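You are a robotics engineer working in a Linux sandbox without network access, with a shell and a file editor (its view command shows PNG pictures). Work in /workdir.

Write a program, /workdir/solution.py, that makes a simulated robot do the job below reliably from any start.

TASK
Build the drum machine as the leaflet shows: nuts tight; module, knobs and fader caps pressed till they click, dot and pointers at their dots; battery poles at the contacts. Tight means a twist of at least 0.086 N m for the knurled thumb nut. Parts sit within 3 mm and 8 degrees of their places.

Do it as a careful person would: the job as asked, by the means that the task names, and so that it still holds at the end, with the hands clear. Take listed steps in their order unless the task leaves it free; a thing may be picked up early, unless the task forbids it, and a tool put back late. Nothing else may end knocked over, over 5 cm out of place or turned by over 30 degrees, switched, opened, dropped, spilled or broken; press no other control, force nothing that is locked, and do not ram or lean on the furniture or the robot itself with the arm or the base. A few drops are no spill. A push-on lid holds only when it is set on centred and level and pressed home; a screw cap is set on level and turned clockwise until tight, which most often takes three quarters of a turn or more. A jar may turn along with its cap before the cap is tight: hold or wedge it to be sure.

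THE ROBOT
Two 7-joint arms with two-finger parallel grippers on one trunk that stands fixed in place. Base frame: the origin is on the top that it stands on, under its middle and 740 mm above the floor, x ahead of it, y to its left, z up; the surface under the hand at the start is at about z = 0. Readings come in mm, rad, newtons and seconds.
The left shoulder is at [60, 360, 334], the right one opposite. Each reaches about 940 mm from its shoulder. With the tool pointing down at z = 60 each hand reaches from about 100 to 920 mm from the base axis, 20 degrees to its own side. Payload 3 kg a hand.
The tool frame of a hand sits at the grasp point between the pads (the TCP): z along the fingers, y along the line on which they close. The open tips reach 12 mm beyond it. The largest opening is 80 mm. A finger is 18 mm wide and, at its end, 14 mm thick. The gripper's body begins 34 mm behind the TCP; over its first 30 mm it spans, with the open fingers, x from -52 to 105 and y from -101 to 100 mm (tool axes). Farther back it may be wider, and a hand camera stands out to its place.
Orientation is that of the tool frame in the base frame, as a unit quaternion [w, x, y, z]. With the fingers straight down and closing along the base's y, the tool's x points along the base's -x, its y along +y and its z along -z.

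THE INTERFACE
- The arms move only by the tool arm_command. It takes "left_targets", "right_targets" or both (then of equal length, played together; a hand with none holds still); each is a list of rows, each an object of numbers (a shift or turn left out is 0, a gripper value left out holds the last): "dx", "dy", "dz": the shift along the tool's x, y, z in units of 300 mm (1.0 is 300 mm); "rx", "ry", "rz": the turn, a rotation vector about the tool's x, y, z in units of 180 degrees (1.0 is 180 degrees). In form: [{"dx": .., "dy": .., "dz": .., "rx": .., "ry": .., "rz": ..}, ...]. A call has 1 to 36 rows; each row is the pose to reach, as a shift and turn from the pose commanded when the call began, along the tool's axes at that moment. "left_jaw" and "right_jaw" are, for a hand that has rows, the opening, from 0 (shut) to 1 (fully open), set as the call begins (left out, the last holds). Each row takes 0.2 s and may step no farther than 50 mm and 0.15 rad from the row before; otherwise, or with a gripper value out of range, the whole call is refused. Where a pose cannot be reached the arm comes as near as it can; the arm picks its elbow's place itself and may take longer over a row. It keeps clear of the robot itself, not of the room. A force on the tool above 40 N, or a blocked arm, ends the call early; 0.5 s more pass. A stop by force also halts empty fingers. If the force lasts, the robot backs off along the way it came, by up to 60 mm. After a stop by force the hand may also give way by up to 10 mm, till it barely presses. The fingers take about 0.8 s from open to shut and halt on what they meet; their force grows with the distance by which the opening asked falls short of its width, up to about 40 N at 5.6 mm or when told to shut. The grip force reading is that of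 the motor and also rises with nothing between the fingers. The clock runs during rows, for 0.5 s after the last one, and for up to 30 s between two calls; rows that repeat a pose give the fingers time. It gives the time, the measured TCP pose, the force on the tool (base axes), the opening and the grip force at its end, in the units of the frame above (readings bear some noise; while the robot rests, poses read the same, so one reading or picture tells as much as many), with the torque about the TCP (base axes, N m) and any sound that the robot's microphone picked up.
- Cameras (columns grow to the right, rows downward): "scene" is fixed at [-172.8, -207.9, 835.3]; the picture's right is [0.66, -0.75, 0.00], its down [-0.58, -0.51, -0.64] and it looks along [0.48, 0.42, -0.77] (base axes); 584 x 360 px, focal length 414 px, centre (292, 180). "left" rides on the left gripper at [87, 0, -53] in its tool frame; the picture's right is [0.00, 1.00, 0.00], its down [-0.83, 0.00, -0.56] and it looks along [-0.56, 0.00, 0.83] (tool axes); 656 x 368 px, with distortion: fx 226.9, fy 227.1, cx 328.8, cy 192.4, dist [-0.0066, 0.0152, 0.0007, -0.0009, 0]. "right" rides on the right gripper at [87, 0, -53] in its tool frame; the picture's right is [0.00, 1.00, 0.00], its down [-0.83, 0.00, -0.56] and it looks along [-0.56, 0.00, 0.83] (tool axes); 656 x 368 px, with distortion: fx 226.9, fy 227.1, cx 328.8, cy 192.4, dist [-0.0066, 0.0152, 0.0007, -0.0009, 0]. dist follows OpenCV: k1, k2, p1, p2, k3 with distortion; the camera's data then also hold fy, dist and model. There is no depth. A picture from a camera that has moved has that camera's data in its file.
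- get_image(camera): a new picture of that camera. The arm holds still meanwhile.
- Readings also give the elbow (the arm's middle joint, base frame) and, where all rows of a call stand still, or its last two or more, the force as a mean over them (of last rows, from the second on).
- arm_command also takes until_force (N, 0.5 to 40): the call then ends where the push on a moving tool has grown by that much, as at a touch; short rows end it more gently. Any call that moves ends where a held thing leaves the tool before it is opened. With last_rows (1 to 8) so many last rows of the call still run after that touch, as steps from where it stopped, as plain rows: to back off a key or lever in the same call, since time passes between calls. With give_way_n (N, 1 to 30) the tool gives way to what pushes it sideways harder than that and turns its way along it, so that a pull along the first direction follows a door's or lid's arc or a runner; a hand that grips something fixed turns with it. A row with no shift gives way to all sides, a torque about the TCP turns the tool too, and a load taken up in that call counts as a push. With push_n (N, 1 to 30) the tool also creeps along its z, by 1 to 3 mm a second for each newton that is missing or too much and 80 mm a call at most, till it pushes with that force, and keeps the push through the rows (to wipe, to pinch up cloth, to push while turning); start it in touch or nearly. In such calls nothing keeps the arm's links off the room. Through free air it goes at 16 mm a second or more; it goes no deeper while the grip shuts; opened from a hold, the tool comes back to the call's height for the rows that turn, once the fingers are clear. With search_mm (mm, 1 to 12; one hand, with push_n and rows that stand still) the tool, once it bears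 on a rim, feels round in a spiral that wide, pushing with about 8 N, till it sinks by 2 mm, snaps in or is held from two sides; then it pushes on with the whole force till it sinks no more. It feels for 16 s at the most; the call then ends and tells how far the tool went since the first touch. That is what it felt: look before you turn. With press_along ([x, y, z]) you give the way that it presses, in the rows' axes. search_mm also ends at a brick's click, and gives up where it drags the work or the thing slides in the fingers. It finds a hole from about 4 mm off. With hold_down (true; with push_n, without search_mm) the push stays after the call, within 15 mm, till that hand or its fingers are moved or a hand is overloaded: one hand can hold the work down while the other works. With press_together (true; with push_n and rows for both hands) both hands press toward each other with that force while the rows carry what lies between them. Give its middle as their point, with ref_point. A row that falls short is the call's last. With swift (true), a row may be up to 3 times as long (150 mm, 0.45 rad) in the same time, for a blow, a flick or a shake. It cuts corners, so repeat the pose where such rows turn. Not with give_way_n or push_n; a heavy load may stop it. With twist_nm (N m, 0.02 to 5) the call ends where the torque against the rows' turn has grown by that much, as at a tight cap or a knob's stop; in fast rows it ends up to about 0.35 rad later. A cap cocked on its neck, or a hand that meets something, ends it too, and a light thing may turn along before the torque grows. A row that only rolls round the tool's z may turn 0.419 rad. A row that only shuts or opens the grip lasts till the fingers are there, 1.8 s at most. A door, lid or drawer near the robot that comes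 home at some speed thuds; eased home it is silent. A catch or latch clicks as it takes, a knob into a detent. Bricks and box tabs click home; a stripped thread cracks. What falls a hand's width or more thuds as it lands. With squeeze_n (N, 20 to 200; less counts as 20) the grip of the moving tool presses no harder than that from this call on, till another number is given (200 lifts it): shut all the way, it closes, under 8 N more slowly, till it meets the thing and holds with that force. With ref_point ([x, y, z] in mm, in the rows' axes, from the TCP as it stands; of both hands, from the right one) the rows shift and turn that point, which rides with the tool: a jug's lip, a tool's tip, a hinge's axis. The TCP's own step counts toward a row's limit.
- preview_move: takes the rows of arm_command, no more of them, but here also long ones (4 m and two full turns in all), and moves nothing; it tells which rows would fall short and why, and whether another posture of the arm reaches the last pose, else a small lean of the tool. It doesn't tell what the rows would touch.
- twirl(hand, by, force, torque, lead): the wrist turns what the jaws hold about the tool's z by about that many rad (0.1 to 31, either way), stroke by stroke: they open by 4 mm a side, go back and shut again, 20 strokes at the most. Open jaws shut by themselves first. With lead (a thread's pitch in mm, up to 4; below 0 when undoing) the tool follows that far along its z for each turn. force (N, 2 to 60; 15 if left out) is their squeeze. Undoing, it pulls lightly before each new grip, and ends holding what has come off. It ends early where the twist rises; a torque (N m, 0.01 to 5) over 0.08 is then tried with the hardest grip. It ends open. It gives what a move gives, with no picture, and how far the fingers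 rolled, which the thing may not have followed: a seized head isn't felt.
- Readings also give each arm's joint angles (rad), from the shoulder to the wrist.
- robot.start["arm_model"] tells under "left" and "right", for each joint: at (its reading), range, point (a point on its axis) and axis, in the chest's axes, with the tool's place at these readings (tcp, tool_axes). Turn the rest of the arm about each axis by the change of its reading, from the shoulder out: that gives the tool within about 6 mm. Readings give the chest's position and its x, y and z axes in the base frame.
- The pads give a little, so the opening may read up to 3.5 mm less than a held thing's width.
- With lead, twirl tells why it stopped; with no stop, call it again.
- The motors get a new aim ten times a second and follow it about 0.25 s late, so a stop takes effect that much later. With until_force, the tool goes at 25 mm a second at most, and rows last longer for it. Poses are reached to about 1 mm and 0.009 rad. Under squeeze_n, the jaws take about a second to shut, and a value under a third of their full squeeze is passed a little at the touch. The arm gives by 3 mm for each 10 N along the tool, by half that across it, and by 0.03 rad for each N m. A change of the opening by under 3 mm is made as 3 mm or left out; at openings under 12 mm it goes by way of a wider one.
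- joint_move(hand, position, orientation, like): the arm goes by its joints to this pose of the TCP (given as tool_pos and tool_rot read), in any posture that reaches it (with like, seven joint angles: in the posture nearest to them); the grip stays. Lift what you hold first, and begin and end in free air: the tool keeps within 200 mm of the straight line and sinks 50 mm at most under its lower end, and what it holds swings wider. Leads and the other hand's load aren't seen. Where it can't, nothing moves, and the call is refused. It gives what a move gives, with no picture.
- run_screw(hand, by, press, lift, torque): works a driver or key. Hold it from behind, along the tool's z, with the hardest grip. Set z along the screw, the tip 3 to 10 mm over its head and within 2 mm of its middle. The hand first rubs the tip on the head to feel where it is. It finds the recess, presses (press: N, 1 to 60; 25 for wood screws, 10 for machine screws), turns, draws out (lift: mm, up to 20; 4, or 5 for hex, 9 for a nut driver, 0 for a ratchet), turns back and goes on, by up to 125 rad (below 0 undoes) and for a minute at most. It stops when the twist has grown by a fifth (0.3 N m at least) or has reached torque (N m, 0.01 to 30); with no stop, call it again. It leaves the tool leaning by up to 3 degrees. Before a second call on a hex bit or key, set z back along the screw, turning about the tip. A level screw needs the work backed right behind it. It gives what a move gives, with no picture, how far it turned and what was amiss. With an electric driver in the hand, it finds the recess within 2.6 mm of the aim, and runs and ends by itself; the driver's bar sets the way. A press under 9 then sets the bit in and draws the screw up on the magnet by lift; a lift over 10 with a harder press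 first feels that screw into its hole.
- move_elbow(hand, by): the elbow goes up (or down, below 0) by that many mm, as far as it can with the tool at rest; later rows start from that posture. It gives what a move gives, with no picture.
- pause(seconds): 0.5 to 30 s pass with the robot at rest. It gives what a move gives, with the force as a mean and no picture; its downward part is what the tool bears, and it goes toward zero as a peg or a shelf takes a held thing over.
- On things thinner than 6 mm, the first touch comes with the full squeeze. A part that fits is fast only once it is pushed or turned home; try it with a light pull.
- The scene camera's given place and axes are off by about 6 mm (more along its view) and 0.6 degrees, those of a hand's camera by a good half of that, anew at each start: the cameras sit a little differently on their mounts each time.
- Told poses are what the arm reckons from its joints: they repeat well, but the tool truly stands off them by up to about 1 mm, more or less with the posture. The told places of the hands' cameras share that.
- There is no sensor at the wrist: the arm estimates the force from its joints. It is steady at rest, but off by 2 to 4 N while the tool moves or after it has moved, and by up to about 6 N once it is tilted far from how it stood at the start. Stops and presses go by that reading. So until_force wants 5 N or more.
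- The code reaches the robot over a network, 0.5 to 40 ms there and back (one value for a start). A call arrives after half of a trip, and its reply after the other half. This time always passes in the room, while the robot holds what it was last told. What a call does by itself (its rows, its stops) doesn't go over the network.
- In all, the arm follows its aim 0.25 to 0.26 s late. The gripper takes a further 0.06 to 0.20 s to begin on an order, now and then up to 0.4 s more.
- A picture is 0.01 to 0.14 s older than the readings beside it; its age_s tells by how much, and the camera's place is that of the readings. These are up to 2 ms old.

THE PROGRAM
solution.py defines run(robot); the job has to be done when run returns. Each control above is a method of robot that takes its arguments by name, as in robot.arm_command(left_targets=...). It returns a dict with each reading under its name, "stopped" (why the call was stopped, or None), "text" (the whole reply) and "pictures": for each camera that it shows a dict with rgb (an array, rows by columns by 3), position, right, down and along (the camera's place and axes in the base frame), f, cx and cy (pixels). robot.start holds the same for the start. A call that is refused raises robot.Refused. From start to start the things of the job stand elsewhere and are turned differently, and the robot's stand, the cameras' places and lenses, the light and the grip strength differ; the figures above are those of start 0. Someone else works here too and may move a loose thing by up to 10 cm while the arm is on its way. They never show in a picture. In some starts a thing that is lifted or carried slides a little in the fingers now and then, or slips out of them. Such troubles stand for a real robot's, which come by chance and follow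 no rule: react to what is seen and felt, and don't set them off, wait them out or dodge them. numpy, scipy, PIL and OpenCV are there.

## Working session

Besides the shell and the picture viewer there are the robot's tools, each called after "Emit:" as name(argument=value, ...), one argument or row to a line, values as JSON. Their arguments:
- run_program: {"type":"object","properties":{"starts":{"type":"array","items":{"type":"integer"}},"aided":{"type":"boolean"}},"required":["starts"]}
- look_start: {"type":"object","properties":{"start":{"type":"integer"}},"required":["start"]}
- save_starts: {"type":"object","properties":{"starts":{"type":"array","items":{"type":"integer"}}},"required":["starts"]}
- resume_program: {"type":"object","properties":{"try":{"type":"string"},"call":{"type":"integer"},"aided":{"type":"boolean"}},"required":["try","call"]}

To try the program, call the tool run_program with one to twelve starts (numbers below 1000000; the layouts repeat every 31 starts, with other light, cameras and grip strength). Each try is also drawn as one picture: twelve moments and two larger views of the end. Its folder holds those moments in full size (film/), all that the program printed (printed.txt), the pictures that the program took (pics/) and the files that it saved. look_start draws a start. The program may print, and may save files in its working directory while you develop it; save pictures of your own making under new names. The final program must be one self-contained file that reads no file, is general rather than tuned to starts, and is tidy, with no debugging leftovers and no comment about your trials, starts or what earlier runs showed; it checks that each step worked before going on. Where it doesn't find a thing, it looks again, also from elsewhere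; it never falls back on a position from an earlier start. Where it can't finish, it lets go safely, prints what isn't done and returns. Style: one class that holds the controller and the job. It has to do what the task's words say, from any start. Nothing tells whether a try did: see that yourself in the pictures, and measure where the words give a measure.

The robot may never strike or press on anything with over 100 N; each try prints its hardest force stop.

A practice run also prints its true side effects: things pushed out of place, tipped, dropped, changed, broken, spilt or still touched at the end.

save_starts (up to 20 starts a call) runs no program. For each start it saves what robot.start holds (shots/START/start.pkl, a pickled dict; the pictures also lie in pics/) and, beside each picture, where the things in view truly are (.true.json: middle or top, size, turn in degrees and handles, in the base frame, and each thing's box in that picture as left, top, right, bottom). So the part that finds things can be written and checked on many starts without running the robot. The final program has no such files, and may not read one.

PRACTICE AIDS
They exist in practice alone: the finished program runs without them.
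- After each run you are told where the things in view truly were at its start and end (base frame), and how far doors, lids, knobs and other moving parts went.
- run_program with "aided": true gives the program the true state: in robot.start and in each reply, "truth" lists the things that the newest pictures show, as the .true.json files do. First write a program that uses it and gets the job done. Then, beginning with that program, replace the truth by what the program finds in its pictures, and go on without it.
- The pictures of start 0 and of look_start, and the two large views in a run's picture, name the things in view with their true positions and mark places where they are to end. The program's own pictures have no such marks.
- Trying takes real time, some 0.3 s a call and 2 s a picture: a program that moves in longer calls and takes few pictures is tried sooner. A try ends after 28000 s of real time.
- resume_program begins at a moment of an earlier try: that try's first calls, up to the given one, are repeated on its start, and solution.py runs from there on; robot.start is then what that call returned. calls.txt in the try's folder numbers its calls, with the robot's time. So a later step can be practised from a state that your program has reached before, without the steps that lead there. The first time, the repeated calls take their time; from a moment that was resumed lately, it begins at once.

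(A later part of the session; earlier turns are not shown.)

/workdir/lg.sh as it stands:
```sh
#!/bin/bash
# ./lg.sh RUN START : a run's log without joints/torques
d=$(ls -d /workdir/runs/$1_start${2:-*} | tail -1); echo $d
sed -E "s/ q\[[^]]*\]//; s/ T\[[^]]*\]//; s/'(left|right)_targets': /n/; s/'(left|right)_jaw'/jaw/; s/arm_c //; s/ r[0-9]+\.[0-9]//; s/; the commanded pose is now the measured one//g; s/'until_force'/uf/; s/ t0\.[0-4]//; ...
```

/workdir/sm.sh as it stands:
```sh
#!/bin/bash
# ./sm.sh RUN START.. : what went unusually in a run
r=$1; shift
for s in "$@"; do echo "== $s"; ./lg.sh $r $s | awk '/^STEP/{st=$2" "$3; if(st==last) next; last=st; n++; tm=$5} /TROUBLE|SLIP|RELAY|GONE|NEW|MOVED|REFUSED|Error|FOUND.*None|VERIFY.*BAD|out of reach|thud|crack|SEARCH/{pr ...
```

```bash
cd /workdir; wc -l src/*.py
```

```text
   177 src/00_head.py
    69 src/10_geom.py
    80 src/20_kin.py
    75 src/25_room.py
    67 src/30_motion.py
   194 src/35_travel.py
   166 src/40_vision.py
    60 src/45_case.py
   232 src/48_find.py
    68 src/50_survey.py
   199 src/55_plan.py
   141 src/60_watch.py
   181 src/65_handle.py
   154 src/68_stray.py
   182 src/70_job.py
     3 src/99_run.py
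  2048 total
```

```bash
cd /workdir; W=230 ./sm.sh 040 78 86 88 90 | uniq | head -150
```

```text
== 78
[1 battery] MOVED battery orange [481.01 84.84] [477.54 74.74]
[1 battery] MOVED pad yellow [471.63 21.79] [469.17 13.12]
[1 battery] MOVED battery orange [480.66 82.16] [473.73 79.75]
[1 battery] MOVED pad yellow [481.06 -94.24] [476.48 -100.6 ]
[1 battery] RELAY left battery
[1 battery] MOVED battery orange [459.9 119.78] [455.18 110.79]
[3 pad] MOVED pad yellow [476.48 -100.6 ] [482.56 -94.47]
[3 pad] MOVED pad yellow [469.17 13.12] [472.66 24.06]
[6 pad] RELAY left pad
[6 pad] MOVED nut yellow [262.48 -255.71] [263.74 -248.89]
[7 pad] MOVED pad yellow [472.66 24.06] [467.96 15.75]
[9 nut] MOVED nut yellow [263.74 -248.89] [258.37 -255.26]
[9 nut] MOVED knob teal [259.21 -300.69] [252.33 -297.49]
[10 nut] MOVED knob teal [252.33 -297.49] [258.35 -297.86]
[11 nut] MOVED knob black [340.83 -186.98] [332.36 -184.8 ]
[11 nut] TROUBLE attempt the left hand did not arrive: stopped in row 13 (left hand): the force on the tool passed its limit at 40 N @ ['_screw', '_roll', '_expect_at']
[11 nut] TROUBLE attempt the fingers did not shut on the nut @ ['_regrip', '_regrip', '_grasp', '_grasp']
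[11 nut] TROUBLE attempt the nut has left its seat @ ['_regrip', '_regrip']
[11 nut]  #384 l {n13} -> [274.1 -387.8 135.8] y-175.2 t1.8 F[-0.1, -0.9, 0.2] w16.7 g0.2 t700 left hand out of reach, approached as far as the arm can: row 12 (row 12: the arm would meet the other arm; short by 10.0 mm and 0.017 
[11 nut] TROUBLE attempt the left hand did not arrive: it fell short @ ['_fetch', '_look_closer', '_circle', '_view_from', '_travel', '_expect_at']
[11 nut] SEARCH ('nut', 'yellow') ()
[11 nut] MOVED knob black [332.36 -184.8 ] [339.47 -189.82]
[11 nut] MOVED cap orange [382.35 -313.73] [375.97 -316.46]
[11 nut] MOVED cap orange [375.97 -316.46] [383.45 -314.03]
[11 nut] MOVED knob teal [404.3 -383.27] [410.87 -381.04]
[11 nut] MOVED cap orange [462.56 -170.49] [468.8 -167.8]
[11 nut] MOVED knob black [455.98 -295.46] [462.97 -292.72]
[11 nut] RELAY right nut
[12 nut] SEARCH ('nut', 'yellow') ()
[12 nut] MOVED knob black [462.97 -292.72] [456.74 -295.8 ]
[12 nut]  #572 l {n18} -> [258.9 -333.8 197.1] y-159.1 t6.3 F[0.0, -0.3, 0.7] w16.7 g0.1 t1056 left hand out of reach, approached as far as the arm can: row 17 (row 17: the arm would meet the other arm; short by 10.0 mm and 0.035 
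[12 nut]  REFUSED arm_command {n3} arm_command was refused: row 1 steps farther than a row can; nothing moved
[12 nut] TROUBLE attempt arm_command was refused: row 1 steps farther than a row can; nothing moved @ ['_fetch', '_look_closer', '_circle', '_view_from', '_travel', '_follow', '_play', '_call', '_call']
[12 nut] SEARCH ('nut', 'yellow') ()
[12 nut] MOVED cap orange [463.47 -171.82] [469.62 -167.73]
[12 nut] MOVED knob black [335. -185.47] [341.11 -187.54]
[12 nut] MOVED knob black [456.74 -295.8 ] [462.77 -292.58]
[12 nut]  #617 l {n13} -> [282.7 -384. 141.7] y-173.7 t2.7 F[-0.5, -0.9, 0.3] w16.7 g0.1 t1132 left hand out of reach, approached as far as the arm can: row 11 (row 11: the arm would meet the other arm; short by 8.0 mm and 0.017 r
[12 nut] TROUBLE attempt the left hand did not arrive: it fell short @ ['_fetch', '_look_closer', '_circle', '_view_from', '_travel', '_expect_at']
[12 nut] SEARCH ('nut', 'yellow') ()
[12 nut] MOVED cap orange [469.62 -167.73] [463.47 -171.7 ]
[12 nut] MOVED knob black [462.77 -292.58] [456.66 -295.05]
[12 nut] MOVED cap orange [463.47 -171.7 ] [469.69 -167.5 ]
[12 nut] MOVED knob black [456.66 -295.05] [463.12 -294.42]
[12 nut]  #672 l {n13} -> [301.1 -375.9 156.4] y-170.5 t4.3 F[0.3, -1.1, -0.6] w16.7 g0.1 t1227 STOP stopped in row 12 (left hand): the arm was blocked (arm near the other arm) left hand out of reach, approached as far as the arm 
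[12 nut] TROUBLE attempt the left hand did not arrive: stopped in row 12 (left hand): the arm was blocked (arm near the other arm) @ ['_fetch', '_look_closer', '_circle', '_view_from', '_travel', '_expect_at']
[12 nut] SEARCH ('nut', 'yellow') ()
[12 nut] MOVED knob black [463.12 -294.42] [457.12 -296.62]
[12 nut] MOVED knob black [335.5 -184.44] [342.67 -185.74]
[12 nut]  #737 l {n13} -> [282.2 -383.9 142.2] y-173.9 t2.9 F[0.0, -1.0, 0.2] w16.7 g0.1 t1339 left hand out of reach, approached as far as the arm can: row 11 (row 11: the arm would meet the other arm; short by 9.0 mm and 0.017 r
[12 nut] TROUBLE attempt the left hand did not arrive: it fell short @ ['_fetch', '_look_closer', '_circle', '_view_from', '_travel', '_expect_at']
[12 nut] SEARCH ('nut', 'yellow') ()
[12 nut] MOVED knob black [342.67 -185.74] [335.59 -184.98]
[12 nut]  #793 l {n13} -> [313.7 -370.7 165.5] y-168.2 t5.0 F[-0.4, -0.9, -0.6] w16.7 g0.0 t1438 STOP stopped in row 11 (left hand): the arm was blocked (arm near the other arm) left hand out of reach, approached as far as the arm
[12 nut] TROUBLE attempt the left hand did not arrive: stopped in row 11 (left hand): the arm was blocked (arm near the other arm) @ ['_fetch', '_look_closer', '_circle', '_view_from', '_travel', '_expect_at']
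[12 nut] SEARCH ('nut', 'yellow') ()
[12 nut]  #838 l {n13} -> [282.2 -383.2 142.4] y-173.9 t2.9 F[-0.5, -0.4, -0.5] w16.7 g0.1 t1513 left hand out of reach, approached as far as the arm can: row 11 (row 11: the arm would meet the other arm; short by 9.0 mm and 0.017
[12 nut] TROUBLE attempt the left hand did not arrive: it fell short @ ['_fetch', '_look_closer', '_circle', '_view_from', '_travel', '_expect_at']
[12 nut]  if self.troubles > self.MAXTROUBLE: raise RuntimeError('too many troubles')
[12 nut] RuntimeError: too many troubles
last step 12 nut t972 real time 1840 cpu 108 calls 838
== 86
[]  REFUSED joint_move {} joint_move was refused: it found no way there; nothing moved
[0 module] RELAY right module
[0 module] MOVED pad blue [488.63 202.55] [491.45 208.6 ]
[1 battery] RELAY left battery
[1 battery] MOVED battery orange [460.67 140.1 ] [469.43 133.61]
[2 pad] MOVED pad yellow [519.14 -2.76] [522.09 -10.93]
[2 pad] TROUBLE attempt the fingers did not shut on the pad @ ['_fetch', '_pick_up', '_pick_up', '_grasp', '_grasp']
[2 pad] MOVED pad red [284.75 121.51] [292.75 120.21]
[3 pad] GONE pad blue [490.12 203.62]
[3 pad] MOVED pad yellow [522.09 -10.93] [520.57 -2.53]
[3 pad] NEW pad blue [432.14 157.83] 0.62
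[4 pad] MOVED pad red [292.75 120.21] [286.02 121.43]
[5 pad] RELAY left pad
[5 pad]  #234 r {n9} -> [246.6 360. 132.8] y151.9 t1.4 F[-1.0, -0.1, -0.5] w27.5 g43.3 t397 right hand out of reach, approached as far as the arm can: row 8 (row 8: the arm would meet the other arm; short by 31.0 mm and 0.105 rad)
[5 pad] TROUBLE attempt the right hand did not arrive: it fell short @ ['_deliver', '_deliver', '_view_from', '_travel', '_expect_at']
[6 pad] TROUBLE attempt the pad does not sit right @ ['_verify', '_verify', '_misgive']
[6 pad] TROUBLE attempt no hand comes over the pad @ ['_regrip', '_regrip']
[6 pad]  if self.troubles > self.MAXTROUBLE: raise RuntimeError('too many troubles')
[6 pad] RuntimeError: too many troubles
last step 6 pad t408 real time 460 cpu 41 calls 262
== 88
[0 module] RELAY left module
[1 battery] MOVED battery orange [437.91 401.73] [432.37 388.62]
[5 pad]  REFUSED joint_move {} joint_move was refused: it found no way there; nothing moved
[5 pad]  #168 l {uf: 12, n3} -> [239.6 137.8 72.7] y-174.5 F[0.0, 2.2, 2.8] w27.5 g43.5 t274 left hand out of reach, approached as far as the arm can: row 2 (row 2: joint 4 at its end (1 is at the shoulder); short by 10.0 mm and 0
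[5 pad] TROUBLE attempt the left hand did not arrive: it fell short @ ['_insert', '_insert', '_expect_at']
[5 pad]  #173 l {uf: 12, n3} -> [239.8 137.1 72.1] y-84.7 F[-0.9, 0.8, 1.1] w27.5 g43.9 t280 left hand out of reach, approached as far as the arm can: row 2 (row 2: joint 4 at its end (1 is at the shoulder); short by 8.0 mm and 0.
[5 pad] TROUBLE attempt the left hand did not arrive: it fell short @ ['_insert', '_insert', '_expect_at']
[5 pad] RELAY left pad
[5 pad] TROUBLE attempt the pad has to be taken anew @ ['_deliver', '_deliver']
[5 pad]  REFUSED joint_move {} joint_move was refused: it found no way there; nothing moved
[5 pad]  #196 l {uf: 12, n3} -> [239.7 138. 71. ] y95.5 t0.5 F[0.0, 0.2, 1.8] w27.5 g43.9 t322 left hand out of reach, approached as far as the arm can: row 2 (row 2: joint 4 at its end (1 is at the shoulder); short by 8.0 mm and 
[5 pad] TROUBLE attempt the left hand did not arrive: it fell short @ ['_insert', '_insert', '_expect_at']
[5 pad]  REFUSED joint_move {} joint_move was refused: it found no way there; nothing moved
[5 pad]  #201 l {uf: 12, n3} -> [240.6 137.9 71. ] y95.8 t0.5 F[0.9, 1.1, 2.4] w27.5 g44.1 t327 left hand out of reach, approached as far as the arm can: row 2 (row 2: joint 4 at its end (1 is at the shoulder); short by 8.0 mm and
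[5 pad] TROUBLE attempt the left hand did not arrive: it fell short @ ['_insert', '_insert', '_expect_at']
[5 pad] RELAY left pad
[5 pad] TROUBLE attempt the pad has to be taken anew @ ['_deliver', '_deliver']
[5 pad]  REFUSED joint_move {} joint_move was refused: it found no way there; nothing moved
[6 pad] RELAY right pad
[8 plate] TROUBLE attempt the plate does not go into its seat @ ['_insert', '_insert']
[8 plate] RELAY right plate
[8 plate] TROUBLE attempt the plate has to be taken anew @ ['_deliver', '_deliver']
[18 cap] RELAY right cap
last step 18 cap t1155 real time 1680 cpu 65 calls 645
== 90
[0 module] TROUBLE attempt the fingers did not shut on the module @ ['_fetch', '_pick_up', '_pick_up', '_grasp', '_grasp']
[0 module] GONE module purple [468.37 116.45]
[0 module] NEW module purple [415.14 182.36] 0.94
[0 module] RELAY right module
[0 module] MOVED pad red [438.25 47.27] [431.78 47.45]
[1 battery] MOVED pad red [431.78 47.45] [439.01 40.03]
[1 battery] RELAY right battery
[1 battery] MOVED battery orange [439.82 260.49] [439.38 267.87]
[2 pad] MOVED pad red [439.01 40.03] [440.93 50.77]
[2 pad] TROUBLE attempt the pad does not go into its seat @ ['_insert', '_insert']
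[6 pad]  REFUSED joint_move {} joint_move was refused: it found no way there; nothing moved
[6 pad]  #207 l {uf: 12, n4, jaw: 42.0} -> [60.1 -228.9 28. ] y-108.8 t28.0 F[1.5, 0.0, 0.2] w42.1 g0.2 t326 left hand out of reach, approached as far as the arm can: row 3 (row 3: the arm would meet the robot's body; short by 11.
[6 pad] TROUBLE attempt the left hand did not arrive: it fell short @ ['_fetch', '_pick_up', '_pick_up', '_grasp', '_grasp', '_expect_at']
[6 pad]  #218 r {uf: 12, n4, jaw: 42.0} -> [61.2 -220.2 40.3] y-107.8 t20.0 F[-0.9, -0.6, 1.9] w42.5 g0.3 t351 right hand out of reach, approached as far as the arm can: row 3 (row 3: the arm would meet the robot's body; short by 
[6 pad] TROUBLE attempt the right hand did not arrive: it fell short @ ['_fetch', '_pick_up', '_pick_up', '_grasp', '_grasp', '_expect_at']
[6 pad]  #231 l {uf: 12, n4, jaw: 46.5} -> [52.3 -233.2 43.3] y-103.5 t29.5 F[1.6, -0.1, 0.6] w47.2 g0.1 t380 left hand out of reach, approached as far as the arm can: row 3 (row 3: the arm would meet the robot's body; short by 22
[6 pad] TROUBLE attempt the left hand did not arrive: it fell short @ ['_fetch', '_pick_up', '_pick_up', '_grasp', '_grasp', '_expect_at']
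[6 pad]  #235 l {n6} -> [76. -185.5 105.1] y-92.8 t17.4 F[0.8, -0.1, 1.5] w51.9 g0.1 t387 left hand out of reach, approached as far as the arm can: row 3 (row 3: the arm would meet the robot's body; short by 5.0 mm and 0.035 rad)
[6 pad] TROUBLE attempt the left hand did not arrive: it fell short @ ['_fetch', '_look_closer', '_circle', '_view_from', '_travel', '_expect_at']
[6 pad] SEARCH ('pad', 'blue') ()
[6 pad] MOVED pad yellow [219.35 -135.04] [226.06 -132.82]
[6 pad] MOVED pad yellow [226.06 -132.82] [218.06 -129.74]
[6 pad] MOVED pad blue [53.22 -250.97] [43.94 -249.88]
[6 pad]  REFUSED joint_move {} joint_move was refused: it found no way there; nothing moved
[6 pad] TROUBLE attempt the left hand did not arrive: stopped in row 10 (left hand): the arm was blocked (arm near the robot's body) @ ['_fetch', '_hover', '_hover', '_view_from', '_travel', '_expect_at']
[6 pad] SEARCH ('pad', 'blue') ()
[6 pad] MOVED pad blue [43.94 -249.88] [50.75 -249.29]
[6 pad] MOVED pad blue [50.75 -249.29] [44.13 -249.54]
[6 pad] MOVED pad blue [44.13 -249.54] [53.8 -251.06]
[6 pad]  #310 l {uf: 12, n4, jaw: 42.0} -> [60.4 -228.9 26.9] y-108.4 t28.1 F[1.4, 0.4, 0.6] w42.1 g0.1 t518 left hand out of reach, approached as far as the arm can: row 3 (row 3: the arm would meet the robot's body; short by 9.0
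[6 pad] TROUBLE attempt the left hand did not arrive: it fell short @ ['_fetch', '_pick_up', '_pick_up', '_grasp', '_grasp', '_expect_at']
[6 pad]  #322 r {uf: 12, n4, jaw: 42.0} -> [60.7 -220.6 38.4] y-107.4 t19.8 F[-0.2, 0.3, 1.2] w42.5 g0.1 t545 right hand out of reach, approached as far as the arm can: row 3 (row 3: the arm would meet the robot's body; short by 2
[6 pad] TROUBLE attempt the right hand did not arrive: it fell short @ ['_fetch', '_pick_up', '_pick_up', '_grasp', '_grasp', '_expect_at']
[6 pad] TROUBLE attempt neither hand can bring the pad to its seat @ ['_fetch']
[6 pad]  if self.troubles > self.MAXTROUBLE: raise RuntimeError('too many troubles')
[6 pad] RuntimeError: too many troubles
last step 6 pad t306 real time 618 cpu 68 calls 347
```

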